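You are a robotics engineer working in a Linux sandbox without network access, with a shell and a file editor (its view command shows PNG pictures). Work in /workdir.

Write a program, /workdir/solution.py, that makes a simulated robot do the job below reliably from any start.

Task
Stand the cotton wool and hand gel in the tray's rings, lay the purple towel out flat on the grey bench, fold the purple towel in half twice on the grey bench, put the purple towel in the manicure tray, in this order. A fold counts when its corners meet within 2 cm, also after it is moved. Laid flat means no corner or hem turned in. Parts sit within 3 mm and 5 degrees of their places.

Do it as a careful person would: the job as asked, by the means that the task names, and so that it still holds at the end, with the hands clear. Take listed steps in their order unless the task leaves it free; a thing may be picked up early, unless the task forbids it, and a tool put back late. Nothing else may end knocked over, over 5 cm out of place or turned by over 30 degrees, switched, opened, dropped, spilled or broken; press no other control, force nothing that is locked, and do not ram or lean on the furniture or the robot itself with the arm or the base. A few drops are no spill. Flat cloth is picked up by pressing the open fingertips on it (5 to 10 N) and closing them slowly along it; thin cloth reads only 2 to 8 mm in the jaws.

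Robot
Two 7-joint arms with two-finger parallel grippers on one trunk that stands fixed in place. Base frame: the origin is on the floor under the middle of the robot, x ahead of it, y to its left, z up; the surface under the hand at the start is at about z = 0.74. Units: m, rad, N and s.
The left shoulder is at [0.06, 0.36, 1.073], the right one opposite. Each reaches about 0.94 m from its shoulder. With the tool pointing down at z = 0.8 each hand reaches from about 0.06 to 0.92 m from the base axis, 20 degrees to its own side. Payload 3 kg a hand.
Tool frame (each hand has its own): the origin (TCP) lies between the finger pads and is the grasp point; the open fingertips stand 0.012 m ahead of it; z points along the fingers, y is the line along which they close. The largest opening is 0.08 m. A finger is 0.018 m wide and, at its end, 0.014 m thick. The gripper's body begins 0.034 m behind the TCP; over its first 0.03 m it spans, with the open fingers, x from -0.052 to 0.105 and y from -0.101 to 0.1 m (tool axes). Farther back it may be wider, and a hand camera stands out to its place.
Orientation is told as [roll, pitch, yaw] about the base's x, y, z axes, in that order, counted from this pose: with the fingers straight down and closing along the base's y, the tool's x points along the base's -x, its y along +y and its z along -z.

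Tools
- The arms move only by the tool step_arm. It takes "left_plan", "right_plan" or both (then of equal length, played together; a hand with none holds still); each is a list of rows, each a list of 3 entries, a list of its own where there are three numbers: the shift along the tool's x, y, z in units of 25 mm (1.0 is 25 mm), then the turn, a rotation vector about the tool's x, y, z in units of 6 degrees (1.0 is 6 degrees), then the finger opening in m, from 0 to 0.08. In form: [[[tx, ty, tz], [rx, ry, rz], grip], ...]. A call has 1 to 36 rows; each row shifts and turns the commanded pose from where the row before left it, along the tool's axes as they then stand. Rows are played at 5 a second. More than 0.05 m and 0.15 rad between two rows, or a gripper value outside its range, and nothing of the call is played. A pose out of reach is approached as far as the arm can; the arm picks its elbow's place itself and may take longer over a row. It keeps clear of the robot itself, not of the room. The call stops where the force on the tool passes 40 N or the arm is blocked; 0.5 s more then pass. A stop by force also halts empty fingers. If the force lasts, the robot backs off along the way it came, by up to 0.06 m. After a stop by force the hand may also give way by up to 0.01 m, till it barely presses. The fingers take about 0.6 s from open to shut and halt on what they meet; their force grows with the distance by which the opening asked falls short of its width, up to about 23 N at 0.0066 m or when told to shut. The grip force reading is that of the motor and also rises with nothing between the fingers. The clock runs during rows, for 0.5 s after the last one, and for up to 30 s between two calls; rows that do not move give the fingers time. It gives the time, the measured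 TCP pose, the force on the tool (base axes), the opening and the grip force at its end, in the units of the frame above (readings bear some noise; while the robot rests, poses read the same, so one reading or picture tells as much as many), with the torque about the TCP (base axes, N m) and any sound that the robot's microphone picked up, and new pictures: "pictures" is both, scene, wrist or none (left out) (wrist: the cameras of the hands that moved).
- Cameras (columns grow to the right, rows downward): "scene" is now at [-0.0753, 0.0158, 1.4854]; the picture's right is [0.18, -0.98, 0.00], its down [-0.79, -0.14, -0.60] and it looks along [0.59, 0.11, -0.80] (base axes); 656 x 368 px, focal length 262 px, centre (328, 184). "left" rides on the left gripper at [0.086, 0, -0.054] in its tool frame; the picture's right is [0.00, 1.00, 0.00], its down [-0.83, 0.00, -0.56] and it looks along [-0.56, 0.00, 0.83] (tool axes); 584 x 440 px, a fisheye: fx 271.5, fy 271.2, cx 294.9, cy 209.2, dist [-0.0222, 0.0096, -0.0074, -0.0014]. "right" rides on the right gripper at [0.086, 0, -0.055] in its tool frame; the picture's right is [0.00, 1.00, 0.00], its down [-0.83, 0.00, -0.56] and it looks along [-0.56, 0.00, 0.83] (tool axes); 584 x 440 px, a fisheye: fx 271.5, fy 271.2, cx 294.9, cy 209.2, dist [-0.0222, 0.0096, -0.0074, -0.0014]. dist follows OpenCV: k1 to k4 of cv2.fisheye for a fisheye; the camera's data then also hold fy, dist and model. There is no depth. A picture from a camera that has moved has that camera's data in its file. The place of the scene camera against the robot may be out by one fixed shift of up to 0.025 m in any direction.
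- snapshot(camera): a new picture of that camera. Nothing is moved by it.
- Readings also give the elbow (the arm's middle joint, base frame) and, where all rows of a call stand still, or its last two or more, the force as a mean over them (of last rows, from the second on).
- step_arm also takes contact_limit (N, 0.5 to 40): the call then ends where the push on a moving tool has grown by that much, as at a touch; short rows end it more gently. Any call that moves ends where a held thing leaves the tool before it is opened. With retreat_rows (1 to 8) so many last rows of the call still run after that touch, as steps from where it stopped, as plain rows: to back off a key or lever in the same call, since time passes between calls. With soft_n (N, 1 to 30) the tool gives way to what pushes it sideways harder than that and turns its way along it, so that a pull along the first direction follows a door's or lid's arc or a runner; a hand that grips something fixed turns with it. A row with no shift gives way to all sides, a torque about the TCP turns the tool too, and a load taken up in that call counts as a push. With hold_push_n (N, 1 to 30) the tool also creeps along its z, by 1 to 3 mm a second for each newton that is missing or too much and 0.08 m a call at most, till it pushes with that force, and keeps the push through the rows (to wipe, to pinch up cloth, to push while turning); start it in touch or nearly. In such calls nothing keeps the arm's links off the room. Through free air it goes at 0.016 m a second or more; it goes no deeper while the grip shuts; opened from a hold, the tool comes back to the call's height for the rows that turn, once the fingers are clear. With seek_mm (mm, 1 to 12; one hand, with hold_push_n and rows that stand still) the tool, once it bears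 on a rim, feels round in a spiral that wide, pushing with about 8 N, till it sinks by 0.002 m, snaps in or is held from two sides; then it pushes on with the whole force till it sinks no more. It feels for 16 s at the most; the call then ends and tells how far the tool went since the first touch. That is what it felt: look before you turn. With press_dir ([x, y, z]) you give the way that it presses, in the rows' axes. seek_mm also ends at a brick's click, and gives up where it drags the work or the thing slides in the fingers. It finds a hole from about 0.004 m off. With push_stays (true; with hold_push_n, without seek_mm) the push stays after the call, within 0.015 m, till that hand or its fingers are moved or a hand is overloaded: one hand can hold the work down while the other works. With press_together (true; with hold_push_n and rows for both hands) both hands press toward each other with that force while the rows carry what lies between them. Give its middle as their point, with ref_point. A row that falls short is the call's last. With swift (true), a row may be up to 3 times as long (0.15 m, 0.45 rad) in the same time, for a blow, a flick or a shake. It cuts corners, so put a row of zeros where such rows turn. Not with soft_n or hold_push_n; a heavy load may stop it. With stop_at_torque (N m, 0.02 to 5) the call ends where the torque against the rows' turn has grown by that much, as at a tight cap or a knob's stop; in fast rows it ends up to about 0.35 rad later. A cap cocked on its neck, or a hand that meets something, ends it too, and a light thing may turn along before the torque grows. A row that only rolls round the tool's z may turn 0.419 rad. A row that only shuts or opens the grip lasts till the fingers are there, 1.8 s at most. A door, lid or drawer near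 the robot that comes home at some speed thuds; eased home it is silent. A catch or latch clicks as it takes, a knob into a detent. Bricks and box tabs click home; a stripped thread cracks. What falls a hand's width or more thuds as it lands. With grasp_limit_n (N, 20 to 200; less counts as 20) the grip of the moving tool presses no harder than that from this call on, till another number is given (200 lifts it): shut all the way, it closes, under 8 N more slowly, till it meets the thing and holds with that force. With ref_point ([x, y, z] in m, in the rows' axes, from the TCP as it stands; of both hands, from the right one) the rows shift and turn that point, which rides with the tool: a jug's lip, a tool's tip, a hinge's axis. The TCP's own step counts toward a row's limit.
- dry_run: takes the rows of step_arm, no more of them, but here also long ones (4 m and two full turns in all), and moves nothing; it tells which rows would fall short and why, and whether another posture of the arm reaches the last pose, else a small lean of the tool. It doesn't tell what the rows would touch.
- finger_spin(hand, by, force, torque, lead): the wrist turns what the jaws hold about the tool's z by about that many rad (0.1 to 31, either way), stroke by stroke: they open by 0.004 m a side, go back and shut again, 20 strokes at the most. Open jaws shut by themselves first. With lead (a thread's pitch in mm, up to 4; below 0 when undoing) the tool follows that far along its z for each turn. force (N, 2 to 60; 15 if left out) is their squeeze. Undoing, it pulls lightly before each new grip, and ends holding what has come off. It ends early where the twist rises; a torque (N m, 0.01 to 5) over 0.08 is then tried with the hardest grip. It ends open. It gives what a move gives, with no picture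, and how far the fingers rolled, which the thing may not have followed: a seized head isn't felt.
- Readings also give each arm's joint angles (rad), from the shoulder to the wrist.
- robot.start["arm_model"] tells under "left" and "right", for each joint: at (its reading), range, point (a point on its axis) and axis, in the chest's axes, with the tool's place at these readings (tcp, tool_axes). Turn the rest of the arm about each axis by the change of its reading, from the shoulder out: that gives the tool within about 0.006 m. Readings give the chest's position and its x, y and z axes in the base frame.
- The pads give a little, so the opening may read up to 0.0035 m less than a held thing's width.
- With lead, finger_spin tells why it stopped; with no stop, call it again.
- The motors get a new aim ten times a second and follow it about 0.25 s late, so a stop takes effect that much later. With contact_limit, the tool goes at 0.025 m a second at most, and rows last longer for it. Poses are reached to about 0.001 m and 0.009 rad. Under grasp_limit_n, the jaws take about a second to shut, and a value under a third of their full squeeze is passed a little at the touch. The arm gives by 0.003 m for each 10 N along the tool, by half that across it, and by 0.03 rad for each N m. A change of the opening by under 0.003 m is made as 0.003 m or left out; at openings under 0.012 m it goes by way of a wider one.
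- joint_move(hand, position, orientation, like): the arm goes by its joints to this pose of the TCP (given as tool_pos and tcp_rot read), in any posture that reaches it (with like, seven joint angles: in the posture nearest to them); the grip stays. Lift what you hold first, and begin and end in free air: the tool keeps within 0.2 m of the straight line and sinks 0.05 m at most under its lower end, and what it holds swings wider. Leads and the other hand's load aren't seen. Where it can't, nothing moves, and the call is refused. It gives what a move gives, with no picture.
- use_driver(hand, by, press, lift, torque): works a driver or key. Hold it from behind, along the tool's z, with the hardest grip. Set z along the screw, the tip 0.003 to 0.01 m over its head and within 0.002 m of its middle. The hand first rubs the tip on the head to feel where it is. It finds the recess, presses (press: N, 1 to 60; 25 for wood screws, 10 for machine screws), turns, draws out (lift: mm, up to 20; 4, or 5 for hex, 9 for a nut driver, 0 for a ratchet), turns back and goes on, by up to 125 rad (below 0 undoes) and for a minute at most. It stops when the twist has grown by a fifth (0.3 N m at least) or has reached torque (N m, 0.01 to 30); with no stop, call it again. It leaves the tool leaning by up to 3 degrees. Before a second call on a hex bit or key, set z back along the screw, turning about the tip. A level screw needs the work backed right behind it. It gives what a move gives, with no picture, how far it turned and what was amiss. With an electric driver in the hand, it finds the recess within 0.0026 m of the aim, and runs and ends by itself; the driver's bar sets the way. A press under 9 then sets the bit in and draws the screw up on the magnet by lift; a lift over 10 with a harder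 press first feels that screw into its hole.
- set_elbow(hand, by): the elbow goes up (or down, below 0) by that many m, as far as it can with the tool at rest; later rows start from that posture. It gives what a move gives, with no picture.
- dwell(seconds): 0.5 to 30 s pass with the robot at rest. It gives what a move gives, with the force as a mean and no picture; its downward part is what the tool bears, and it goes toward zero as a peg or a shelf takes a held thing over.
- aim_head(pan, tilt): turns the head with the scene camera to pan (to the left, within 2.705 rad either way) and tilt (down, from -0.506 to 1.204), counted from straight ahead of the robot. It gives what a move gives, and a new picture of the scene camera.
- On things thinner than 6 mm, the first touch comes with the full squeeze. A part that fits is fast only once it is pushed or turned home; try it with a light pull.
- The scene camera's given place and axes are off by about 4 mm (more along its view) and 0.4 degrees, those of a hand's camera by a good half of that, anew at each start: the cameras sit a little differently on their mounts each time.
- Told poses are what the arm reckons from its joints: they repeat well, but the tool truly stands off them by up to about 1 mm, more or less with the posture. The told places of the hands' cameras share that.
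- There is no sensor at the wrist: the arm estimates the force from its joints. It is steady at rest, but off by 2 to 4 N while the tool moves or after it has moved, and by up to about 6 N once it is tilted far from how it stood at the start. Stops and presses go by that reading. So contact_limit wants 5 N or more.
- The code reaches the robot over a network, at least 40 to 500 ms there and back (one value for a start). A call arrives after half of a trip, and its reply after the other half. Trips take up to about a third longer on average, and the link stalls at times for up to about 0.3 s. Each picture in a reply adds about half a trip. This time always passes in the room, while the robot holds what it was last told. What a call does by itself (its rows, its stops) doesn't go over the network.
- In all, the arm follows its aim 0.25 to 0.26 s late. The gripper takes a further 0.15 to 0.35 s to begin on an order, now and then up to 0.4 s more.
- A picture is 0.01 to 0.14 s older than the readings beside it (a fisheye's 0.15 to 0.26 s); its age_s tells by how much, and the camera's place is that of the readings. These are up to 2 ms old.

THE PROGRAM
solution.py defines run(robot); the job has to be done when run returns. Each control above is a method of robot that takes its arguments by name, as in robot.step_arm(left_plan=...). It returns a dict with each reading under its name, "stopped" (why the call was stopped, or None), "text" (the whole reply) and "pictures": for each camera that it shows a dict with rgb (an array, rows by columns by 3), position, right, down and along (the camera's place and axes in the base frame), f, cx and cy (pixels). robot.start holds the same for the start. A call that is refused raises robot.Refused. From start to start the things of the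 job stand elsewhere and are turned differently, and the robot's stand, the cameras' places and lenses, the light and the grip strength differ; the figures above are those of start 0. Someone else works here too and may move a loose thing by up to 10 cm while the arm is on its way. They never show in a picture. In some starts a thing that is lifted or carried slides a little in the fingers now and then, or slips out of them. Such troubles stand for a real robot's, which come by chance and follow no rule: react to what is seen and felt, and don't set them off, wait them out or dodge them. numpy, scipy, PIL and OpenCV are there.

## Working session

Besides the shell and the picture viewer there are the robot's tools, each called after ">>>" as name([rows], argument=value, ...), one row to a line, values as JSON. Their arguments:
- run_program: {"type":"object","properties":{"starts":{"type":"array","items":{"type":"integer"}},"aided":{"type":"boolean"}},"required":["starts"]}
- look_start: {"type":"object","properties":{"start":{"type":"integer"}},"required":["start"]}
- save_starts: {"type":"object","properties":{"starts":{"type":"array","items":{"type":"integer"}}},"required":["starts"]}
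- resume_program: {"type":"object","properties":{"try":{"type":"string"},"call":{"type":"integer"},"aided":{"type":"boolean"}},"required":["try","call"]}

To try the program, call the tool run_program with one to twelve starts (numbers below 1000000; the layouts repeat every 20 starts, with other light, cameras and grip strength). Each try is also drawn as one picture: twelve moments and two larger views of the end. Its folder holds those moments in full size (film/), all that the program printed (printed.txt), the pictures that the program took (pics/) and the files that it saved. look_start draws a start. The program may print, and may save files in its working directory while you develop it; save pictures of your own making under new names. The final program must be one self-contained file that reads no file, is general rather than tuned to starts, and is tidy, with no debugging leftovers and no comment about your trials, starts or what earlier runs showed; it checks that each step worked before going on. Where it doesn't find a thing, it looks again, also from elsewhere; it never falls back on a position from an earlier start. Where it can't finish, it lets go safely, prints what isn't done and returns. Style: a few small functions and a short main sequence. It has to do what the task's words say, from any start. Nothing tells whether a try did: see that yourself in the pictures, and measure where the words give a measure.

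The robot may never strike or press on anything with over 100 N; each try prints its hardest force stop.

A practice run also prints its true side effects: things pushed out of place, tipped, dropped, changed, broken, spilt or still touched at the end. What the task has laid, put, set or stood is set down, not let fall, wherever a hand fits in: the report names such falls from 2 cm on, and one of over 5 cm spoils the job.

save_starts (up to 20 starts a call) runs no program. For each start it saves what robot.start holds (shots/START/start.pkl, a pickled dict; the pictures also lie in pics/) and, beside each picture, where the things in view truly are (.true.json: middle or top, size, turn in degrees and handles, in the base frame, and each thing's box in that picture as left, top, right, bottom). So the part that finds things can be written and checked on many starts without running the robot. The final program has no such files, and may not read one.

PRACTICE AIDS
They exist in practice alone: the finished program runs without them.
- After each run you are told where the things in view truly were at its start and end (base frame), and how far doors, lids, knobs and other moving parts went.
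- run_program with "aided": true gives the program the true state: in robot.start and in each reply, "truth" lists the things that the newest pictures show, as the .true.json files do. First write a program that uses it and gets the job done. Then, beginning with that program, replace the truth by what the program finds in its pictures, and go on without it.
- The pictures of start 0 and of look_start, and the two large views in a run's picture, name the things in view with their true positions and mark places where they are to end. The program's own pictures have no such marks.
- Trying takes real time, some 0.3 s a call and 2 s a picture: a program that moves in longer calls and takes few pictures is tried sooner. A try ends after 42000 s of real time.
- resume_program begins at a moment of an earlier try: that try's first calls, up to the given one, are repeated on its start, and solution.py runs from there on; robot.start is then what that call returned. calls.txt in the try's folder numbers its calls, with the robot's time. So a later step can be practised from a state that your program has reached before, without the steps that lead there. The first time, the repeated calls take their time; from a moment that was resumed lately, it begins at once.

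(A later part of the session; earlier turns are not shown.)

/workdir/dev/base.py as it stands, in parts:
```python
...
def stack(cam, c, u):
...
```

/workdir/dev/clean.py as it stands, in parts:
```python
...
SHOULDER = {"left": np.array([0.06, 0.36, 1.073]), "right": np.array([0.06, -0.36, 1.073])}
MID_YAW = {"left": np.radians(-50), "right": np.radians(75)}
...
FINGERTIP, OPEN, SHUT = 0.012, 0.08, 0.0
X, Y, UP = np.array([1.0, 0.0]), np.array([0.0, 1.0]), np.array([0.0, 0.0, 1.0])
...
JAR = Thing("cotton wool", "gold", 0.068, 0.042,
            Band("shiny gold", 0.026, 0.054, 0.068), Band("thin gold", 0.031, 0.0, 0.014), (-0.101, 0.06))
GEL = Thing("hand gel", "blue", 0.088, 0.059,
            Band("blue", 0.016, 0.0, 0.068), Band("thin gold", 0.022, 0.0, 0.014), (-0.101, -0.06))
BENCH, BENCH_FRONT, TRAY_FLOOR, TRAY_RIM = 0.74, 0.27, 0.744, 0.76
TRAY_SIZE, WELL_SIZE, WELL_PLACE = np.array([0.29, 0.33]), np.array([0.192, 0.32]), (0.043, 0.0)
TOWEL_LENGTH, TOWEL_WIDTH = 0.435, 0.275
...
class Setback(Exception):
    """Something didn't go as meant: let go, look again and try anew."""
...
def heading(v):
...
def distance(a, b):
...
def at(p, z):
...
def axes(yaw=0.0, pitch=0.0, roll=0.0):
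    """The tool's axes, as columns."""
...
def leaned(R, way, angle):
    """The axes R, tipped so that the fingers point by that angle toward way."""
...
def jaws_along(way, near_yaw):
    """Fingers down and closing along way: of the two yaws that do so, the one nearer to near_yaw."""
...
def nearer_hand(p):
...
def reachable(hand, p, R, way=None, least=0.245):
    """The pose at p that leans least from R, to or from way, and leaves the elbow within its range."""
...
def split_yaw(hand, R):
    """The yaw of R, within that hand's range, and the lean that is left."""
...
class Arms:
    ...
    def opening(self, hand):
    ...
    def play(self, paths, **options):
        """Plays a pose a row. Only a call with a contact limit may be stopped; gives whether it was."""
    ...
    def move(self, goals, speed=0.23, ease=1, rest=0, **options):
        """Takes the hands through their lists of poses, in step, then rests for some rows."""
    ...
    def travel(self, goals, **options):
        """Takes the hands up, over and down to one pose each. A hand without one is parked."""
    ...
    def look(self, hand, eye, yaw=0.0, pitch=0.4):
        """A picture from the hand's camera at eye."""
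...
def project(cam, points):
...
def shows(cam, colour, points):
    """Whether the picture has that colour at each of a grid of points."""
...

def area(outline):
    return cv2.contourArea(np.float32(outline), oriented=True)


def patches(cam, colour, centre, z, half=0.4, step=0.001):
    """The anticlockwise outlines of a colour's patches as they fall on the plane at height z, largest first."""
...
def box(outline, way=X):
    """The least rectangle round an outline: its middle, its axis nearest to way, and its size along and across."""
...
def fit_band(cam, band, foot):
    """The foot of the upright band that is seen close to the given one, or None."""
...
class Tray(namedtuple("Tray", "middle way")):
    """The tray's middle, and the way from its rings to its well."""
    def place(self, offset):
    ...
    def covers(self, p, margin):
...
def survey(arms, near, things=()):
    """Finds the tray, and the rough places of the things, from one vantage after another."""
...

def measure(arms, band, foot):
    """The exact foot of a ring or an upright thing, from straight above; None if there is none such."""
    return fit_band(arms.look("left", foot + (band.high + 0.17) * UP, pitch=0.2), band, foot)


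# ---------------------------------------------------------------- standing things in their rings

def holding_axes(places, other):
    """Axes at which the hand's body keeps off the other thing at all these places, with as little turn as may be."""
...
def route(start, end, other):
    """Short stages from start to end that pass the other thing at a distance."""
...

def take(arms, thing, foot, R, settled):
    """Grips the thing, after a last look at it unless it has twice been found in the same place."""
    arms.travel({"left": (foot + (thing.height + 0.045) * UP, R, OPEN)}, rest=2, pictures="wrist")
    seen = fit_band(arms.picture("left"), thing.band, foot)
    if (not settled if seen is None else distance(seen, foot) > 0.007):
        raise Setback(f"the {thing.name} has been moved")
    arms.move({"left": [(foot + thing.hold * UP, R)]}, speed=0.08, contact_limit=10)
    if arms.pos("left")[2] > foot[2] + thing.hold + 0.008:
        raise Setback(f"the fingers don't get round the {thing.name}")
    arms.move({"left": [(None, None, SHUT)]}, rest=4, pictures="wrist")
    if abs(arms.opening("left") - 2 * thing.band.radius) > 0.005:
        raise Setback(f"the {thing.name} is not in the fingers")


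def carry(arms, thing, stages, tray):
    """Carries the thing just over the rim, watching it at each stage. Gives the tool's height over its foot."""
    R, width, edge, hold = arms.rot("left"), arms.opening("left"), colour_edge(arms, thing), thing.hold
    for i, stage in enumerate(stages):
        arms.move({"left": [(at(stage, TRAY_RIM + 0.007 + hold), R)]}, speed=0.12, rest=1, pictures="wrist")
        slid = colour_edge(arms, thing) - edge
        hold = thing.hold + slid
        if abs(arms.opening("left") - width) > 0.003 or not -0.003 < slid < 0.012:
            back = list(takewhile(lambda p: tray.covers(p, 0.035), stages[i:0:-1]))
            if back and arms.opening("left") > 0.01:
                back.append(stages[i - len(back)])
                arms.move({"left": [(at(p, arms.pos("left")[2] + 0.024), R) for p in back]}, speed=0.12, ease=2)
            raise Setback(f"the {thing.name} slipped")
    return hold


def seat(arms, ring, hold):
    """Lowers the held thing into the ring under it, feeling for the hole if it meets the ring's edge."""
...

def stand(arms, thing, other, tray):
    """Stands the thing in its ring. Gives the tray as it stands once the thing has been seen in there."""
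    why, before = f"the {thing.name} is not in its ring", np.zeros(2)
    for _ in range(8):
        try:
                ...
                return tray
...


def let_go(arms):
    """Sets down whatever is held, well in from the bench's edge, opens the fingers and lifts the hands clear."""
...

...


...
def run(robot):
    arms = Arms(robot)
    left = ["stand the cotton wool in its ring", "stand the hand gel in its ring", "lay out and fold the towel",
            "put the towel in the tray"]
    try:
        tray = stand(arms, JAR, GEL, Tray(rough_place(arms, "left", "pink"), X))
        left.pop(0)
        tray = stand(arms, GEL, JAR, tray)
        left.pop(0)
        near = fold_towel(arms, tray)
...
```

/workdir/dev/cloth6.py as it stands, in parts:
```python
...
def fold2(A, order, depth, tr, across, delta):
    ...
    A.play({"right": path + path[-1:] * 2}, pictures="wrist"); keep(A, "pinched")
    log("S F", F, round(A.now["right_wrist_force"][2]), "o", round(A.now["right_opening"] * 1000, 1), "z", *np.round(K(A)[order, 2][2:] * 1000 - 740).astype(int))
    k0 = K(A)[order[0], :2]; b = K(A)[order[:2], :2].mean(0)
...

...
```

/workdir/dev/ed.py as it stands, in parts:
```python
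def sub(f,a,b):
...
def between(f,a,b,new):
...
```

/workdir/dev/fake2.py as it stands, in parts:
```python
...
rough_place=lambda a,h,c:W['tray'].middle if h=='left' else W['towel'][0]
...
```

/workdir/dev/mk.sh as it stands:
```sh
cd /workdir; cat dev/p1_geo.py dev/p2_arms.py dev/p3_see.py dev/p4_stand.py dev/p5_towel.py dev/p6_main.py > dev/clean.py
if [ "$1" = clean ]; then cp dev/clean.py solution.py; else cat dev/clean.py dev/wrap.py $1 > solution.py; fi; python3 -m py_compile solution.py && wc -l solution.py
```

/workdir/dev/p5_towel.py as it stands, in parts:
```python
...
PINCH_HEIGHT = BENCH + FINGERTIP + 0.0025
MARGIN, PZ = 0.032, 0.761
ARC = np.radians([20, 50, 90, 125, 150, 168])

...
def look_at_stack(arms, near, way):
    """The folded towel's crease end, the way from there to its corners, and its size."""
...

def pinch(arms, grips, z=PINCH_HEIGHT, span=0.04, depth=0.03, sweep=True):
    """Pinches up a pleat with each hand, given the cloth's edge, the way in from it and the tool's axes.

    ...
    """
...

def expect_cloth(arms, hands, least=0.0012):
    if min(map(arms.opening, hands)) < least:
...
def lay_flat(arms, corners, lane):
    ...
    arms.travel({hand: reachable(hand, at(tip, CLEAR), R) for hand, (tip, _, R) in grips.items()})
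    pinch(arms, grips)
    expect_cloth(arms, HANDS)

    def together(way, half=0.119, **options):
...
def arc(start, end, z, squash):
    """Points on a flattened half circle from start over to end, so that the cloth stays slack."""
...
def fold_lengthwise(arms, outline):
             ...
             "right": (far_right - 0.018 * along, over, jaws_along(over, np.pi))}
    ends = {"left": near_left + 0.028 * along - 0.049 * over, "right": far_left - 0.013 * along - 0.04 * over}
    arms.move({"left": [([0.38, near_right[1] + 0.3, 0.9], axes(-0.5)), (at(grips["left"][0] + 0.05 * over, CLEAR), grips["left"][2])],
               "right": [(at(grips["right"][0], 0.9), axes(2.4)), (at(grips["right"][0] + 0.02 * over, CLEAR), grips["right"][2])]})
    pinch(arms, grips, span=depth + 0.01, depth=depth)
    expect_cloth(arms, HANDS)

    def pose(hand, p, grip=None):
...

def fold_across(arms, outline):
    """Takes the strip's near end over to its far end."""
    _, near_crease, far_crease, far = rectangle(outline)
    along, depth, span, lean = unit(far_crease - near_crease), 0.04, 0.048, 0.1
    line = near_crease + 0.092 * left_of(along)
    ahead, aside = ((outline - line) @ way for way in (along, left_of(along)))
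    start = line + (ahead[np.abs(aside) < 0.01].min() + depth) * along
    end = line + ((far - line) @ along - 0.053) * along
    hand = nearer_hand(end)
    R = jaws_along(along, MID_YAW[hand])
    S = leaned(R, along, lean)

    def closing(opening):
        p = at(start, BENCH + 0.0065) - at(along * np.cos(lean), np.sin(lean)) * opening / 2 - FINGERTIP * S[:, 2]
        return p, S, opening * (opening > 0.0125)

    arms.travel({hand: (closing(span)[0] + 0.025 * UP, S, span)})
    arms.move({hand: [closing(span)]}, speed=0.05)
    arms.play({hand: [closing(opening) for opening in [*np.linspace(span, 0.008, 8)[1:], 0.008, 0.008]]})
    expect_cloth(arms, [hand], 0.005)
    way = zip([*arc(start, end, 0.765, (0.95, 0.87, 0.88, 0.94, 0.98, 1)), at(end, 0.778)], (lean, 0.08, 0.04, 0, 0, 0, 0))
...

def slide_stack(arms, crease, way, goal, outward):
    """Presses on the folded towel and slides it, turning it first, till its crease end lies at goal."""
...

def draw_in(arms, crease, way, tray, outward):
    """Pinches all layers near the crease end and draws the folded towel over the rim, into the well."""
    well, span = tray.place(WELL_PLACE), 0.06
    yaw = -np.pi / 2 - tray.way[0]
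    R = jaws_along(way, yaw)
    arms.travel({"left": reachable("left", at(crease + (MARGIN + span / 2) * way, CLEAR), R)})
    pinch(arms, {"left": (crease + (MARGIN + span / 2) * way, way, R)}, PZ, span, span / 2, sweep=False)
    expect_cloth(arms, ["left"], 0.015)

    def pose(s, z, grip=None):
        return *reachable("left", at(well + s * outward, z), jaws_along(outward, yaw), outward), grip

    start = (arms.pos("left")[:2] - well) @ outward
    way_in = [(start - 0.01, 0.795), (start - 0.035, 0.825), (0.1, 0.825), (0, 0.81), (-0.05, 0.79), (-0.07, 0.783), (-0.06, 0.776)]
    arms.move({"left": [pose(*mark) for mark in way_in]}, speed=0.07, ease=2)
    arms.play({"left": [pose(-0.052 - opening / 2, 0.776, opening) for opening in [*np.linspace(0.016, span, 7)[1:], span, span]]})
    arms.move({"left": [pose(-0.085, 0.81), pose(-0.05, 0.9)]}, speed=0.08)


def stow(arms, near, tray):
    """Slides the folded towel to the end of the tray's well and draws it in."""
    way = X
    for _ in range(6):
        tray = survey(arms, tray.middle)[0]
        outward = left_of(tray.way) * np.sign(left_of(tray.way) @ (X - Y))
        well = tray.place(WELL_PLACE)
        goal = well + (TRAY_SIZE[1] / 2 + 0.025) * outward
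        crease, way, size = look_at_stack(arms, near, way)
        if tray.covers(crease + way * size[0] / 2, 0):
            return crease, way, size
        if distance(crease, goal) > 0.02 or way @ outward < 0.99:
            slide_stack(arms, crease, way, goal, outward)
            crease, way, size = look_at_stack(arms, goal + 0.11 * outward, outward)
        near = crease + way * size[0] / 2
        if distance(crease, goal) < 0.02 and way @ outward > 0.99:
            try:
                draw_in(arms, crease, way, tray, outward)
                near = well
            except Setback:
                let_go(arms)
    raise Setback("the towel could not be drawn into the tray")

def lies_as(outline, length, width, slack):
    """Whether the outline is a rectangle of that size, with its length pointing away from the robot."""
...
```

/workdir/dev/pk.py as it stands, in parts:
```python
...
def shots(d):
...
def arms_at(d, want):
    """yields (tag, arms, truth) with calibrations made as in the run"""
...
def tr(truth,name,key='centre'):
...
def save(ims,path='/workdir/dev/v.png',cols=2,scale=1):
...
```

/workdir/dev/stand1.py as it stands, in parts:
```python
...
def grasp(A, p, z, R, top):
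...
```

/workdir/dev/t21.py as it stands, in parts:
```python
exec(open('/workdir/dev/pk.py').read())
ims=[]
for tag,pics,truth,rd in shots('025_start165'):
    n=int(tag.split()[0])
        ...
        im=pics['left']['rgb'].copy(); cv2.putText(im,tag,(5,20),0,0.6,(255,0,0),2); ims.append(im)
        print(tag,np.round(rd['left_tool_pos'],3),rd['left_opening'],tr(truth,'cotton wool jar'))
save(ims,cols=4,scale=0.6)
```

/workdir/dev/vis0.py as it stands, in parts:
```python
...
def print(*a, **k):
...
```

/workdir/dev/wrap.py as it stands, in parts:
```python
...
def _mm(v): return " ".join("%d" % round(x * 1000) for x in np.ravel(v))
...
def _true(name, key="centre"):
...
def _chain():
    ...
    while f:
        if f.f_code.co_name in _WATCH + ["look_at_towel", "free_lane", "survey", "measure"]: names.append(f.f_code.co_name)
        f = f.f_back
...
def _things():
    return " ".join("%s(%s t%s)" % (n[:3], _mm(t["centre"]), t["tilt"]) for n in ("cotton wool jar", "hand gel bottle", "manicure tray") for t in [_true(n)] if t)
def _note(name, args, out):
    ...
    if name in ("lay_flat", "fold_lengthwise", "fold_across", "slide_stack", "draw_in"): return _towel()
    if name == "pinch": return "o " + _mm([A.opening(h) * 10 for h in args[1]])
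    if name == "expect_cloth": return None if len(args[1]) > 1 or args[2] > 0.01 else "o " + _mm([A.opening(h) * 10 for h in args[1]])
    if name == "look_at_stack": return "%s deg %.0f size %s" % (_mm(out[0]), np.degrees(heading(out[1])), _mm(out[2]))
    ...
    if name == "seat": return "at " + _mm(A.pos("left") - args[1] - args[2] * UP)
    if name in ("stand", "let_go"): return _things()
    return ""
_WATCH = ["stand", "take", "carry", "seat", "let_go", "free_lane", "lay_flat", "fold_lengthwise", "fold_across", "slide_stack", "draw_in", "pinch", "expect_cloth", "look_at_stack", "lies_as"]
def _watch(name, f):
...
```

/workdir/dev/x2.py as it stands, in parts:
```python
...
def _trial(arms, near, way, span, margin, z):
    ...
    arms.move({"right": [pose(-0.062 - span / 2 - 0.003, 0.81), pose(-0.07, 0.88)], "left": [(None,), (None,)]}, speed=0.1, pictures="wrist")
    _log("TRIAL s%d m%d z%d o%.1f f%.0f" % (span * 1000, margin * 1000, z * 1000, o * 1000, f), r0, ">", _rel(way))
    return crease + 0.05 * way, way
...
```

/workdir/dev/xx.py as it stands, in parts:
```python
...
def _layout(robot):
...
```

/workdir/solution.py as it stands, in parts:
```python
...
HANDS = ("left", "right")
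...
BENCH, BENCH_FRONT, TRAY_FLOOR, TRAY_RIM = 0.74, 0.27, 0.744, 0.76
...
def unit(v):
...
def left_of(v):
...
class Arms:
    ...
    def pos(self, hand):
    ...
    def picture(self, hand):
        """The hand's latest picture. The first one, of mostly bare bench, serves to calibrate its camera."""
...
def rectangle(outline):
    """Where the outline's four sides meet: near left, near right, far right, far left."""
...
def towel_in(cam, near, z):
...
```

```bash
cd /workdir; cat > dev/t22.py <<'E'
import sys
exec(open('/workdir/dev/pk.py').read())
ims=[]
for a in sys.argv[1:]:
    d,ks=a.split(':'); ks=[int(k) for k in ks.split(',')]; i=0
    for tag,pics,truth,rd in shots(d):
        if tag.split()[1]=='?' and 'left' in pics:
            if i in ks:
                im=cv2.resize(pics['left']['rgb'][120:330,120:470],None,fx=1.3,fy=1.3,interpolation=cv2.INTER_CUBIC); im=np.uint8(255*(im/255.)**0.7); cv2.putText(im,d[-3:]+' %d o%.1f'%(i,rd['right_opening']*1000),(5,20),0,0.6,(255,0,0),2); ims.append(im)
            i+=1
save(ims,cols=3)
E
python3 dev/t22.py 026_start191:0,1 026_start181:0 026_start185:0,1,2 026_start183:0,2,4
```

```text
(no output)
```

View /workdir/dev/v.png

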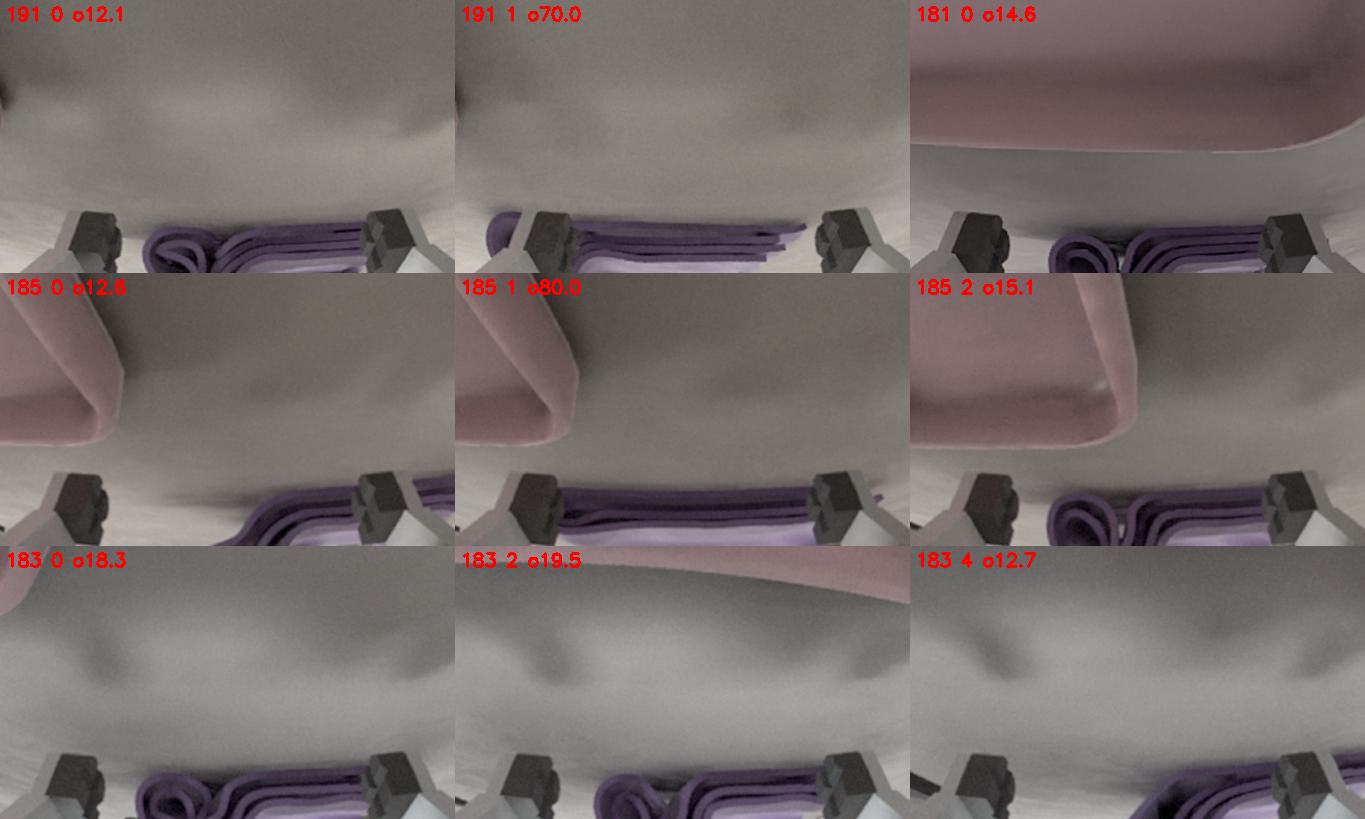

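```bash
cd /workdir; sed -i 's/\[120:330,120:470\]/[420:270:-1,480:130:-1]/' dev/t22.py; python3 dev/t22.py 026_start191:0,1 026_start181:0 026_start185:0,1,2 026_start183:0,4,5 026_start184:0,1,2
```

```text
(no output)
```

View /workdir/dev/v.png

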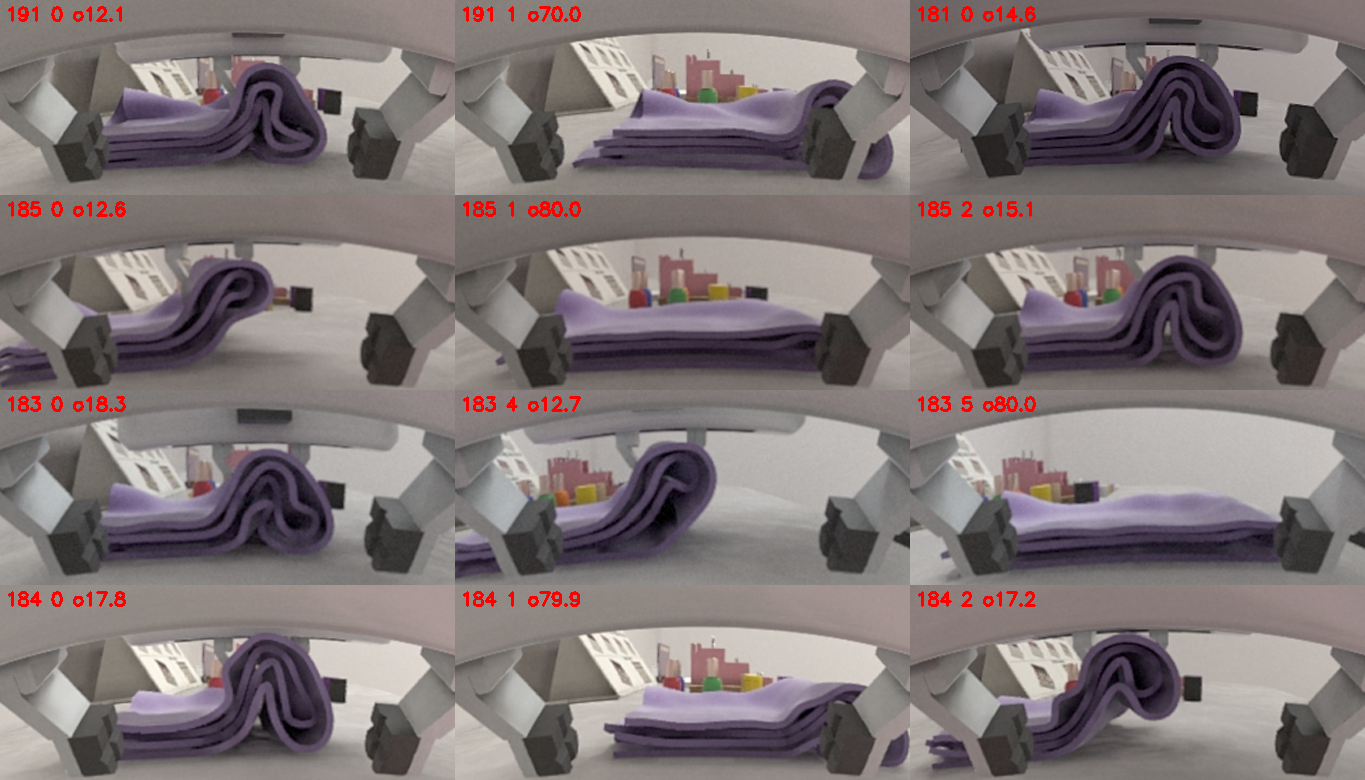

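```bash
cd /workdir
cat > dev/t23.py <<'E'
exec(open('/workdir/dev/pk.py').read())
import glob,re,sys
print('start   o   st-c1 st-c0 | c3-c2 end-c2 | c2move | c1-end c0-end | err spread | across c3 c0 c1')
for d in sorted(sum([glob.glob(f'/workdir/runs/{r}_*') for r in sys.argv[1:]],[])):
    log=open(d+'/log.txt').read(); src=open(d+'/solution.py').read(); d=d.split('/')[-1]
    m=re.search(r'(\d+) \d+s lies_as True.*\n(?:.*STOP.*\n)?\d+ \d+s expect_cloth o (\d+)\n.*fold_across open.*\n(\d+) ',log)
    if not m: continue
    inset=float(re.search(r'@ along - (0\.\d+)\) \* along',src).group(1))
    for tag,A,T in arms_at(d,lambda t:t.split()[0] in (m.group(1),m.group(3))):
        K=np.array(tr(T,'purple towel')['own_corners'])[:,:2]
        if tag.split()[0]==m.group(1):
            hand=[h for h in HANDS if A.pos(h)[2]>0.97 and abs(A.pos(h)[1]-K[:,1].mean())<0.25][0]
            o=towel_in(A.picture(hand),K.mean(0),BENCH+0.007); K0=K
            _,nc,fc,far=rectangle(o); al=unit(fc-nc); line=nc+0.092*left_of(al)
            ahead,aside=((o-line)@w for w in (al,left_of(al))); start=line+(ahead[np.abs(aside)<0.01].min()+0.04)*al; end=line+((far-line)@al-inset)*al
        else:
            a=lambda v:round(v@al*1000); c=lambda v:round(v@left_of(al)*1000)
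            print(d[:3],d[-3:],'%4s'%m.group(2),'%4d %4d | %4d %4d | %4d | %4d %4d | %4d %4d | %3d %3d %3d'%(a(start-K0[1]),a(start-K0[0]),a(K0[3]-K0[2]),a(end-K0[2]),a(K[2]-K0[2]),a(K[1]-end),a(K[0]-end),a(K[0]+K[1]-K[2]-K[3])/2,a(K[0]-K[1]),c(K[3]-K[2]),c(K[0]-K[2]),c(K[1]-K[2])))
E
python3 dev/t23.py 025 026
```

```text
start   o   st-c1 st-c0 | c3-c2 end-c2 | c2move | c1-end c0-end | err spread | across c3 c0 c1Traceback (most recent call last):
  File "/workdir/dev/t23.py", line 12, in <module>
    hand=[h for h in HANDS if A.pos(h)[2]>0.97 and abs(A.pos(h)[1]-K[:,1].mean())<0.25][0]
         ~~~~~~~~~~~~~~~~~~~~~~~~~~~~~~~~~~~~~~~~~~~~~~~~~~~~~~~~~~~~~~~~~~~~~~~~~~~~~~^^^
IndexError: list index out of range
```

```bash
cd /workdir; sed -i 's/hand=\[h for.*$/hand=min(HANDS,key=lambda h:distance(A.pos(h),K.mean(0)))/' dev/t23.py; python3 dev/t23.py 025 026
```

```text
start   o   st-c1 st-c0 | c3-c2 end-c2 | c2move | c1-end c0-end | err spread | across c3 c0 c1
025 160   79   39   35 |   -1  -43 |   -3 |   35   51 |    2   16 |   3   0   3
025 162   78   40   32 |    0  -40 |  -10 |   37   48 |   12   11 |   0   3   6
025 163   76   39   32 |    2  -39 |   -6 |   39   51 |   11   12 |   0  -2   6
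025 164   68   42   30 |    5  -39 |   -8 |   45   50 |   14    5 |  -3   2  -1
025 166   63   41   32 |    5  -36 |   -8 |   47   53 |   19    6 |  -2   1   0
025 168   78   38   31 |    4  -38 |   -8 |   43   50 |   15    7 |  -2   1   0
025 169   87   39   32 |    6  -38 |   -5 |   33   49 |    5   16 |  -9  -5  -7
025 171   78   41   35 |    0  -43 |   -5 |   34   49 |    4   15 |   0  -4   1
025 174   76   41   33 |    7  -35 |   -3 |   51   59 |   19    8 | -12  -5  -8
025 177   84   41   35 |    3  -39 |   -8 |   34   51 |   10   17 |   3   4   2
025 179   81   38   28 |   -2  -44 |   -4 |   35   46 |    1   11 |  -2  -5  -4
026 180   73   41   31 |    4  -49 |   -5 |   36   50 |   -3   14 | -10  -8  -5
026 181   82   41   32 |    4  -46 |   -5 |   37   53 |    2   16 |   1   1   1
026 182   77   38   30 |    4  -46 |   -3 |   33   49 |   -3   16 |  -4  -2   5
026 183   87   39   29 |    6  -46 |   -9 |   41   48 |    4    7 |  -7  -1  -1
026 184   81   39   34 |   -3  -53 |   -4 |   33   52 |   -4   19 |   2  -3   6
026 185   78   41   27 |   12  -38 |   -9 |   42   50 |   10    8 | -11  -8 -11
026 186   88   41   34 |    4  -44 |  -10 |   39   54 |    9   15 |   0  -3  -4
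026 187   79   42   37 |    2  -47 |   -6 |   37   51 |    1   14 |  -4  -2  -1
026 188   85   41   34 |    4  -44 |   -3 |   37   50 |    0   13 |  -3   0   0
026 189   81   40   30 |    6  -45 |   -6 |   37   51 |    2   14 |   1  -5  -5
026 190   80   39   25 |   10  -44 |   -8 |   33   47 |   -1   14 | -13  -6  -9
026 191   75   39   34 |    5  -46 |   -5 |   37   51 |    0   14 |  -2  -1   1
```

```bash
cd /workdir
python3 - <<'E'
exec(open('/workdir/dev/ed.py').read())
print(open('/workdir/dev/ed.py').read())
sub(5,"MARGIN, PZ = 0.032, 0.761\n","")
between(5,"def pinch(","def expect_cloth",'''def pinch(arms, grips, span, depth):
    """Pinches up a pleat with each hand, given a point of the cloth's edge, the way in from it and the tool's axes.

    The inner finger stays at depth while the outer one sweeps in over the edge.
    """
    def pose(hand, opening, rise=0.0):
        edge, inward, R = grips[hand]
        return at(edge + inward * (depth - opening / 2), PINCH_HEIGHT + rise), R, opening * (opening > 0.0141)

    arms.move({hand: [(*reachable(hand, *pose(hand, span, 0.06)[:2]), span), pose(hand, span, 0.02)] for hand in grips})
    arms.move({hand: [pose(hand, span)] for hand in grips}, speed=0.05)
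    arms.play({hand: [pose(hand, opening) for opening in [*np.linspace(span, 0.005, 6)[1:], 0.005, 0.005]] for hand in grips})
    arms.play({hand: [pose(hand, 0.005, rise) for rise in (0.0015, 0.003, 0.003)] for hand in grips})
    expect_cloth(arms, grips)


def scoop(arms, hand, R, inner, way, span):
    """Takes several layers by their end: one finger presses on them at inner, the other sweeps them up from the bench."""
    lean = (inner[2] - BENCH - 0.0017) / span
    S = leaned(R, way, lean)

    def pose(opening):
        return inner - at(way, lean) * opening / 2 - FINGERTIP * S[:, 2], S, opening * (opening > 0.0125)

    arms.travel({hand: (pose(span)[0] + 0.035 * UP, S, span)})
    arms.move({hand: [pose(span)]}, speed=0.05)
    arms.play({hand: [pose(opening) for opening in [*np.linspace(span, 0.008, round(span / 0.01) + 3)[1:], 0.008, 0.008]]})


''')
sub(5,"    pinch(arms, grips)\n    expect_cloth(arms, HANDS)\n","    pinch(arms, grips, 0.04, 0.03)\n")
sub(5,"    pinch(arms, grips, span=depth + 0.01, depth=depth)\n    expect_cloth(arms, HANDS)\n","    pinch(arms, grips, depth + 0.01, depth)\n")
sub(5,"near_left + 0.028 * along","near_left + 0.0305 * along")
sub(5,"far_left - 0.013 * along","far_left - 0.0105 * along")
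between(5,"def fold_across(","def slide_stack",'''def fold_across(arms, outline):
    """Takes the strip's near end over to its far end."""
    _, near_crease, far_crease, _ = rectangle(outline)
    along = unit(far_crease - near_crease)
    line = near_crease + 0.092 * left_of(along)
    ahead, aside = ((outline - line) @ way for way in (along, left_of(along)))
    edge = line + ahead[np.abs(aside) < 0.01].min() * along
    start, end = edge + 0.04 * along, edge + (TOWEL_LENGTH - 0.047) * along
    hand = nearer_hand(end)
    R = jaws_along(along, MID_YAW[hand])
    scoop(arms, hand, R, at(start, BENCH + 0.0065), along, 0.048)
    expect_cloth(arms, [hand], 0.005)
    way = zip([*arc(start, end, 0.765, (0.95, 0.87, 0.88, 0.94, 0.98, 1)), at(end, 0.778)], (0.1, 0.08, 0.04, 0, 0, 0, 0))
    arms.move({hand: [reachable(hand, p, leaned(R, along, lean), X, 0.24) for p, lean in way]}, speed=0.14, ease=2)
    arms.move({hand: [(at(end + 0.012 * along, 0.778), R, 0.04)]}, speed=0.02, rest=1)
    brush = [(0.07, 0.778), (0.082, 0.803), (0.02, 0.9)]
    arms.move({hand: [reachable(hand, at(end + s * along, z), R, X) for s, z in brush]}, speed=0.08)


''')
between(5,"def draw_in(","def lies_as",'''def draw_in(arms, crease, way, tray, outward):
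    """Takes the folded towel by its crease end and draws it over the rim, into the well."""
    well, yaw = tray.place(WELL_PLACE), -np.pi / 2 - tray.way[0]
    scoop(arms, "left", jaws_along(way, yaw), at(crease + 0.064 * way, BENCH + 0.009), way, OPEN)
    expect_cloth(arms, ["left"], 0.009)

    def pose(s, z, grip=None):
        return *reachable("left", at(well + s * outward, z), jaws_along(outward, yaw), outward), grip

    start = (arms.pos("left")[:2] - well) @ outward
    way_in = [(start - 0.01, 0.795), (start - 0.035, 0.82), (0.1, 0.82), (0, 0.81), (-0.05, 0.79), (-0.07, 0.783), (-0.06, 0.776)]
    arms.move({"left": [pose(*mark) for mark in way_in]}, speed=0.07, ease=2)
    arms.play({"left": [pose(-0.052 - opening / 2, 0.776, opening) for opening in [*np.linspace(0.016, OPEN, 8)[1:], OPEN, OPEN]]})
    arms.move({"left": [pose(-0.095, 0.81), pose(-0.05, 0.9)]}, speed=0.08)


def stow(arms, near, tray):
    """Slides the folded towel to the end of the tray's well and draws it in."""
    way = X
    for _ in range(6):
        try:
            tray = survey(arms, tray.middle)[0]
            outward = left_of(tray.way) * np.sign(left_of(tray.way) @ (X - Y))
            well = tray.place(WELL_PLACE)
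            goal = well + (TRAY_SIZE[1] / 2 + 0.042) * outward
            crease, way, size = look_at_stack(arms, near, way)
            if tray.covers(crease + way * size[0] / 2, 0):
                return crease, way, size
            if distance(crease, goal) > 0.015 or way @ outward < 0.99:
                slide_stack(arms, crease, way, goal, outward)
                crease, way, size = look_at_stack(arms, goal + 0.11 * outward, outward)
            near = crease + way * size[0] / 2
            if distance(crease, goal) < 0.015 and way @ outward > 0.99:
                draw_in(arms, crease, way, tray, outward)
                near = well
        except Setback:
            let_go(arms)
    raise Setback("the towel could not be drawn into the tray")


''')
E
python3 - <<'E'
s=open('/workdir/dev/wrap.py').read()
s=s.replace('''    if name == "expect_cloth": return None if len(args[1]) > 1 or args[2] > 0.01 else "o " + _mm([A.opening(h) * 10 for h in args[1]])''','''    if name == "expect_cloth": return None if len(args[1]) > 1 else "o " + _mm([A.opening(h) * 10 for h in args[1]])''')
s=s.replace('"pinch", "expect_cloth"','"pinch", "scoop", "expect_cloth"').replace('''    if name == "pinch":''','''    if name == "scoop": return None
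    if name == "pinch":''')
open('/workdir/dev/wrap.py','w').write(s)
E
sh dev/mk.sh; python3 dev/fake2.py | cut -c1-250
```

```text
def sub(f,a,b):
    f='/workdir/dev/'+{1:'p1_geo.py',2:'p2_arms.py',3:'p3_see.py',4:'p4_stand.py',5:'p5_towel.py',6:'p6_main.py'}.get(f,f)
    s=open(f).read(); assert s.count(a)==1,(f,a,s.count(a)); open(f,'w').write(s.replace(a,b))
def between(f,a,b,new):
    f='/workdir/dev/'+{1:'p1_geo.py',2:'p2_arms.py',3:'p3_see.py',4:'p4_stand.py',5:'p5_towel.py',6:'p6_main.py'}.get(f,f)
    s=open(f).read(); i=s.index(a); j=s.index(b,i) if b else len(s); open(f,'w').write(s[:i]+new+s[j:])

840 solution.py
seconds [183, 166, 181, 166, 162, 176, 161, 166, 166, 165, 163, 165, 163, 159, 165, 166, 164, 188, 166, 162]
('slide_stack', 'left') 1 ['6:d0.648-0.711 y18..43']
```

```bash
cd /workdir; cat > dev/t24.py <<'E'
exec(open('/workdir/dev/pk.py').read())
import glob,re,sys
for d in sorted(sum([glob.glob(f'/workdir/runs/{r}_*') for r in sys.argv[1:]],[])):
    log=open(d+'/log.txt').read(); d=d.split('/')[-1]
    ev=[int(n) for n in re.findall(r'(\d+) carry SETBACK',log)]
    if not ev: continue
    S=list((int(t.split()[0]),t.split()[1],T,rd) for t,p,T,rd in shots(d))
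    for n in ev:
        name='cotton wool jar' if log.count('stand cot',0,log.index('%d carry SETBACK'%n))==0 else 'hand gel bottle'
        out=[]
        pre=[s for s in S if s[0]<=n and s[0]>n-4 and s[1] in('carry','take')][-2:]; post=[s for s in S if s[0]>n][:1]
        for k,w,T,rd in pre+post:
            t=tr(T,name); p=np.array(rd['left_tool_pos'])
            out.append('%d %s o%.1f %s t%s'%(k,w[:3],rd['left_opening']*1000,np.int32(np.round((np.array(t['centre'])-(p if w!='survey' else 0))*1000)),t['tilt']) if t else '?')
        print(d[:3],d[-3:],name[:4],'left' if 'STOP %d'%n in log else 'slid',' | '.join(out))
E
python3 dev/t24.py 023 024 025
```

```text
023 162 hand left 24 car o31.6 [  0   1 -15] t0 | 25 car o20.6 [  7  35 -41] t0 | 29 sur o79.8 [398 356 784] t0
023 174 hand slid 21 tak o30.6 [  0   0 -16] t0 | 22 car o20.0 [  0   0 -42] t1 | 26 sur o79.8 [422 594 784] t0
023 174 hand left 31 tak o30.1 [  0   0 -15] t0 | 32 car o20.7 [  0   0 -42] t0 | 36 sur o80.0 [421 594 784] t0
024 168 hand slid 22 tak o32.0 [  1   0 -15] t0 | 23 car o19.5 [  1   0 -43] t0 | 27 sur o80.0 [430 454 784] t0
024 168 hand slid 33 car o31.2 [  2  -1 -15] t0 | 34 car o22.6 [  2  10 -42] t17 | 38 sur o80.0 [428 422 784] t0
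024 170 cott slid 8 car o51.6 [ 2  1 -9] t0 | 9 car o50.4 [  7   6 -36] t0 | 14 sur o79.6 [518 469 774] t0
024 170 cott slid 19 tak o51.6 [ 1  0 -8] t0 | 20 car o50.4 [  0   0 -35] t0 | 24 sur o79.6 [518 468 774] t0
024 172 cott slid 14 car o52.1 [ 1  1 -8] t0 | 15 car o52.1 [ 1  1 -8] t0 | 20 sur o80.0 [540 477 774] t0
025 165 cott left 10 car o51.7 [ 0  0 -8] t0 | 11 car o49.4 [  9   8 -21] t21 | 16 sur o79.8 [441 536 766] t90
025 177 cott slid 6 tak o51.8 [ 1  1 -9] t0 | 7 car o50.5 [  2   2 -35] t0 | 11 sur o79.9 [508 424 774] t0
025 177 hand left 44 car o31.3 [  1   2 -15] t0 | 45 car o20.0 [  2   2 -40] t1 | 49 sur o79.7 [495 211 788] t0
```

```bash
cd /workdir; python3 - <<'E'
exec(open('/workdir/dev/ed.py').read())
between(4,"def measure(","# ---------------------------------------------------------------- standing",'''def look_down(arms, band, foot):
    """A close picture of a ring or a thing, from straight above."""
    return arms.look("left", foot + (band.high + 0.17) * UP, -np.pi / 2 * (foot[0] > 0.68), 0.2)


def lying_in(cam, thing, near):
    """The foot of a thing that lies on its side close to near, and the way from there to its top."""
    band = thing.band
    length, z = band.high - band.low, BENCH + band.radius
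    for outline in patches(cam, thing.colour, near, z + 0.002, 0.08, 0.0005):
        middle, way, size = box(outline)
        if (size[0] > size[1]) != (length > 2 * band.radius):
            way, size = left_of(way), size[::-1]
        if abs(size[0] - length) < 0.02 and abs(size[1] - 2 * band.radius) < 0.012 and size.max() > 1.3 * size.min():
            spots = np.stack(np.mgrid[length / 2 + 0.007:length / 2 + 0.018:0.001, -0.006:0.006:0.001], -1)
            white = max((way, -way), key=lambda w: whiteness(cam, np.insert(middle + spots @ [w, left_of(w)], 2, z, -1)))
            top = -white if band.low else white
            return middle - top * (band.low + band.high) / 2, top
    raise Setback(f"the {thing.name} is to be found neither standing nor lying")


''')
sub(3,'''def area(outline):''','''def whiteness(cam, points):
    """The mean brightness at a grid of points, with the tray's pink counted as dark."""
    green = cv2.remap(cam["rgb"], *np.float32(project(cam, points)), cv2.INTER_LINEAR)[..., 1]
    return np.mean(green * ~shows(cam, "pink", points))


def area(outline):''')
between(4,"def take(","def carry(",'''def grasp(arms, thing, p):
    """Lowers the open hand to p and shuts it on the thing."""
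    arms.move({"left": [(p,)]}, speed=0.08, contact_limit=10)
    if arms.pos("left")[2] > p[2] + 0.008:
        raise Setback(f"the fingers don't get round the {thing.name}")
    arms.move({"left": [(None, None, SHUT)]}, rest=4, pictures="wrist")
    if abs(arms.opening("left") - 2 * thing.band.radius) > 0.005:
        raise Setback(f"the {thing.name} is not in the fingers")


def take(arms, thing, foot, R, settled):
    """Grips the thing, after a last look at it unless it has twice been found in the same place."""
    arms.travel({"left": (foot + (thing.height + 0.045) * UP, R, OPEN)}, rest=2, pictures="wrist")
    seen = fit_band(arms.picture("left"), thing.band, foot)
    if (not settled if seen is None else distance(seen, foot) > 0.007):
        raise Setback(f"the {thing.name} has been moved")
    grasp(arms, thing, foot + thing.hold * UP)


def set_upright(arms, thing, foot, top, other, tray):
    """Picks up a thing that has fallen over, and tips it onto its foot on the free bench beyond the tray."""
    hold = max(thing.hold, 0.05)
    start, spot = foot + hold * top, np.array([0.77, tray.middle[1] + 0.24])
    yaw = split_yaw("left", axes(heading(-top)))[0] - heading(start - SHOULDER["left"][:2]) - MID_YAW["left"]
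    R = axes(heading(-top) + np.clip(yaw, -2.75, 2.75) - yaw)
    p = at(start, (TRAY_FLOOR if tray.covers(start, 0) else BENCH) + thing.band.radius + 0.002)
    arms.travel({"left": (p + 0.06 * UP, leaned(R, -top, 0.26), OPEN)})
    grasp(arms, thing, p)
    tipped = leaned(axes(np.pi), X, 1.15)
    arms.move({"left": [reachable("left", at(q, 0.812), R) for q in route(start, spot, other)]}, speed=0.12, ease=2)
    arms.move({"left": [(None, axes(np.pi)), (None, tipped)]}, ease=2)
    arms.move({"left": [(at(spot, BENCH + hold),)]}, speed=0.025, contact_limit=7)
    arms.move({"left": [(None, None, OPEN)]}, rest=3)
    arms.move({"left": [(at(spot - 0.05 * X, 0.84),), (at(spot - 0.08 * X, 0.92), axes(np.pi))]}, speed=0.1)


''')
between(4,"def stand(","def let_go(",'''def stand_things(arms):
    """Stands both things in their rings. Gives the tray as it stands once both have been seen in there."""
    tray, todo, before = Tray(rough_place(arms, "left", "pink"), X), [JAR, GEL], np.zeros(2)
    for _ in range(18):
        thing, other = todo[0], GEL if todo[0] is JAR else JAR
        try:
            tray, places = survey(arms, tray.middle, (thing, other))
            ring, rough = at(tray.place(thing.ring_place), TRAY_FLOOR), at(places[thing], BENCH)
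            if distance(rough, ring) > 0.04:
                ring = fit_band(look_down(arms, thing.ring, ring), thing.ring, ring)
            cam = look_down(arms, thing.band, rough)
            foot = fit_band(cam, thing.band, rough)
            if foot is None:
                fallen = lying_in(cam, thing, rough)
                if todo == [JAR, GEL] and distance(rough, places[GEL]) < 0.18:
                    todo.reverse()  # the gel is in the hand's way
                else:
                    set_upright(arms, thing, *fallen, places[other], tray)
            elif ring is None:
                raise Setback(f"the ring of the {thing.name} is not to be seen")
            elif distance(foot, ring) < 0.011 and foot[2] < TRAY_FLOOR + 0.007:
                todo.remove(thing)
            else:
                floor = TRAY_FLOOR if tray.covers(foot[:2], 0) else BENCH
                foot = at(foot, floor if foot[2] < floor + 0.007 else foot[2])
                settled, before = distance(foot, before) < 0.003, foot
                take(arms, thing, foot, holding_axes([foot[:2], ring[:2]], places[other]), settled)
                seat(arms, ring, carry(arms, thing, route(foot[:2], ring[:2], places[other]), tray))
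        except Setback:
            let_go(arms)
        if not todo:
            return tray
    raise Setback("still out of its ring: " + ", ".join(thing.name for thing in todo))


''')
sub(6,'''    left = ["stand the cotton wool in its ring", "stand the hand gel in its ring", "lay out and fold the towel",
            "put the towel in the tray"]
''','''    left = ["stand the things in their rings", "lay out and fold the towel", "put the towel in the tray"]
''')
sub(6,'''        tray = stand(arms, JAR, GEL, Tray(rough_place(arms, "left", "pink"), X))
        left.pop(0)
        tray = stand(arms, GEL, JAR, tray)
''','''        tray = stand_things(arms)
''')
s=open('/workdir/dev/wrap.py').read()
s=s.replace('"survey", "measure"]','"survey", "look_down"]').replace('("stand", "let_go")','("stand_things", "let_go", "set_upright")').replace('_WATCH = ["stand", ','_WATCH = ["stand_things", "set_upright", "lying_in", ')
s=s.replace('''    if name == "scoop"''','''    if name == "lying_in":
        t = _true("cotton wool jar" if args[1] is JAR else "hand gel bottle")
        return "deg %.0f err %s" % (np.degrees(heading(out[1])), _mm(out[0] + out[1] * args[1].height / 2 - t["centre"][:2]) if t else "?")
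    if name == "scoop"''')
open('/workdir/dev/wrap.py','w').write(s)
E
sh dev/mk.sh; cat > dev/t25.py <<'E'
exec(open('/workdir/dev/pk.py').read())
ims=[]
for tag,A,T in arms_at('025_start165',lambda t:t.split()[0] in('18','19')):
    cam=A.picture('left'); t=tr(T,'cotton wool jar'); print(tag,A.pos('left'),t and t['centre']); ims.append(cam['rgb'])
    try: f,top=lying_in(cam,JAR,np.array([.44,.56,.74])); print(f,top,f+top*.034,[box(o) for o in patches(cam,'gold',np.array([.44,.56]),.768,.08,.0005)])
    except Setback as e: print(e)
save(ims)
E
python3 dev/t25.py; python3 dev/fake2.py | cut -c1-250
```

```text
894 solution.py
18 measure [0.6343 0.2059 0.8581] [0.441, 0.536, 0.766]
the cotton wool is to be found neither standing nor lying
19 measure [0.4984 0.5558 0.9091] [0.441, 0.536, 0.766]
[0.44920447 0.50510329] [-0.28056774  0.95983423] [0.43966517 0.53773765] [(array([0.43208984, 0.56365317]), array([0.95983423, 0.28056774]), array([0.05290165, 0.01554194]))]
seconds [183, 166, 181, 166, 162, 176, 161, 166, 166, 165, 163, 165, 163, 159, 165, 166, 164, 188, 166, 162]
('slide_stack', 'left') 1 ['6:d0.648-0.711 y18..43']
```

View /workdir/dev/v.png

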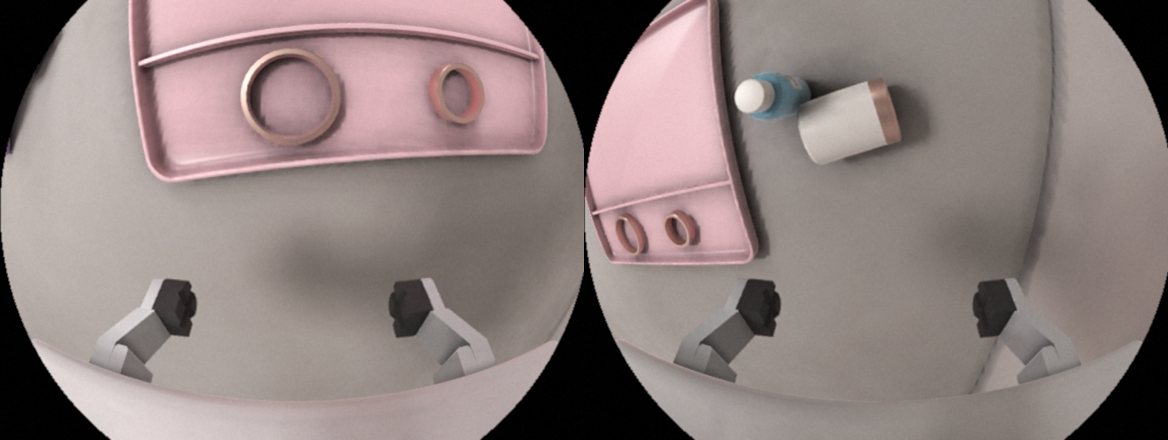

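```bash
cd /workdir
cat > dev/x3.py <<'E'
_carry = carry
def carry(arms, thing, stages, tray):
    k = _layout(arms.robot)
    if "toppled" in _S or (thing is JAR) != (k % 2 == 0): return _carry(arms, thing, stages, tray)
    _S["toppled"] = 1
    p = tray.place(WELL_PLACE) if k % 3 == 0 else stages[0] + [0.08, 0.0]
    yaw = np.radians([-170, 60, -100, -20, -140, 20][k // 2 % 6])
    arms.move({"left": [(at(stages[0], 0.9),), (at(p, 0.9), axes(yaw))]})
    S = leaned(axes(yaw), axes(yaw)[:, 0], 0.85)
    arms.move({"left": [(None, S)]}); arms.move({"left": [(at(p, 0.80),)]}, speed=0.1)
    arms.move({"left": [(None, None, OPEN)]}, rest=3); arms.move({"left": [(at(p, 0.9), axes(yaw))]})
    raise Setback("toppled on purpose")
E
cat dev/x0.py dev/x3.py > dev/xx.py; sh dev/mk.sh dev/xx.py
```

```text
915 solution.py
```

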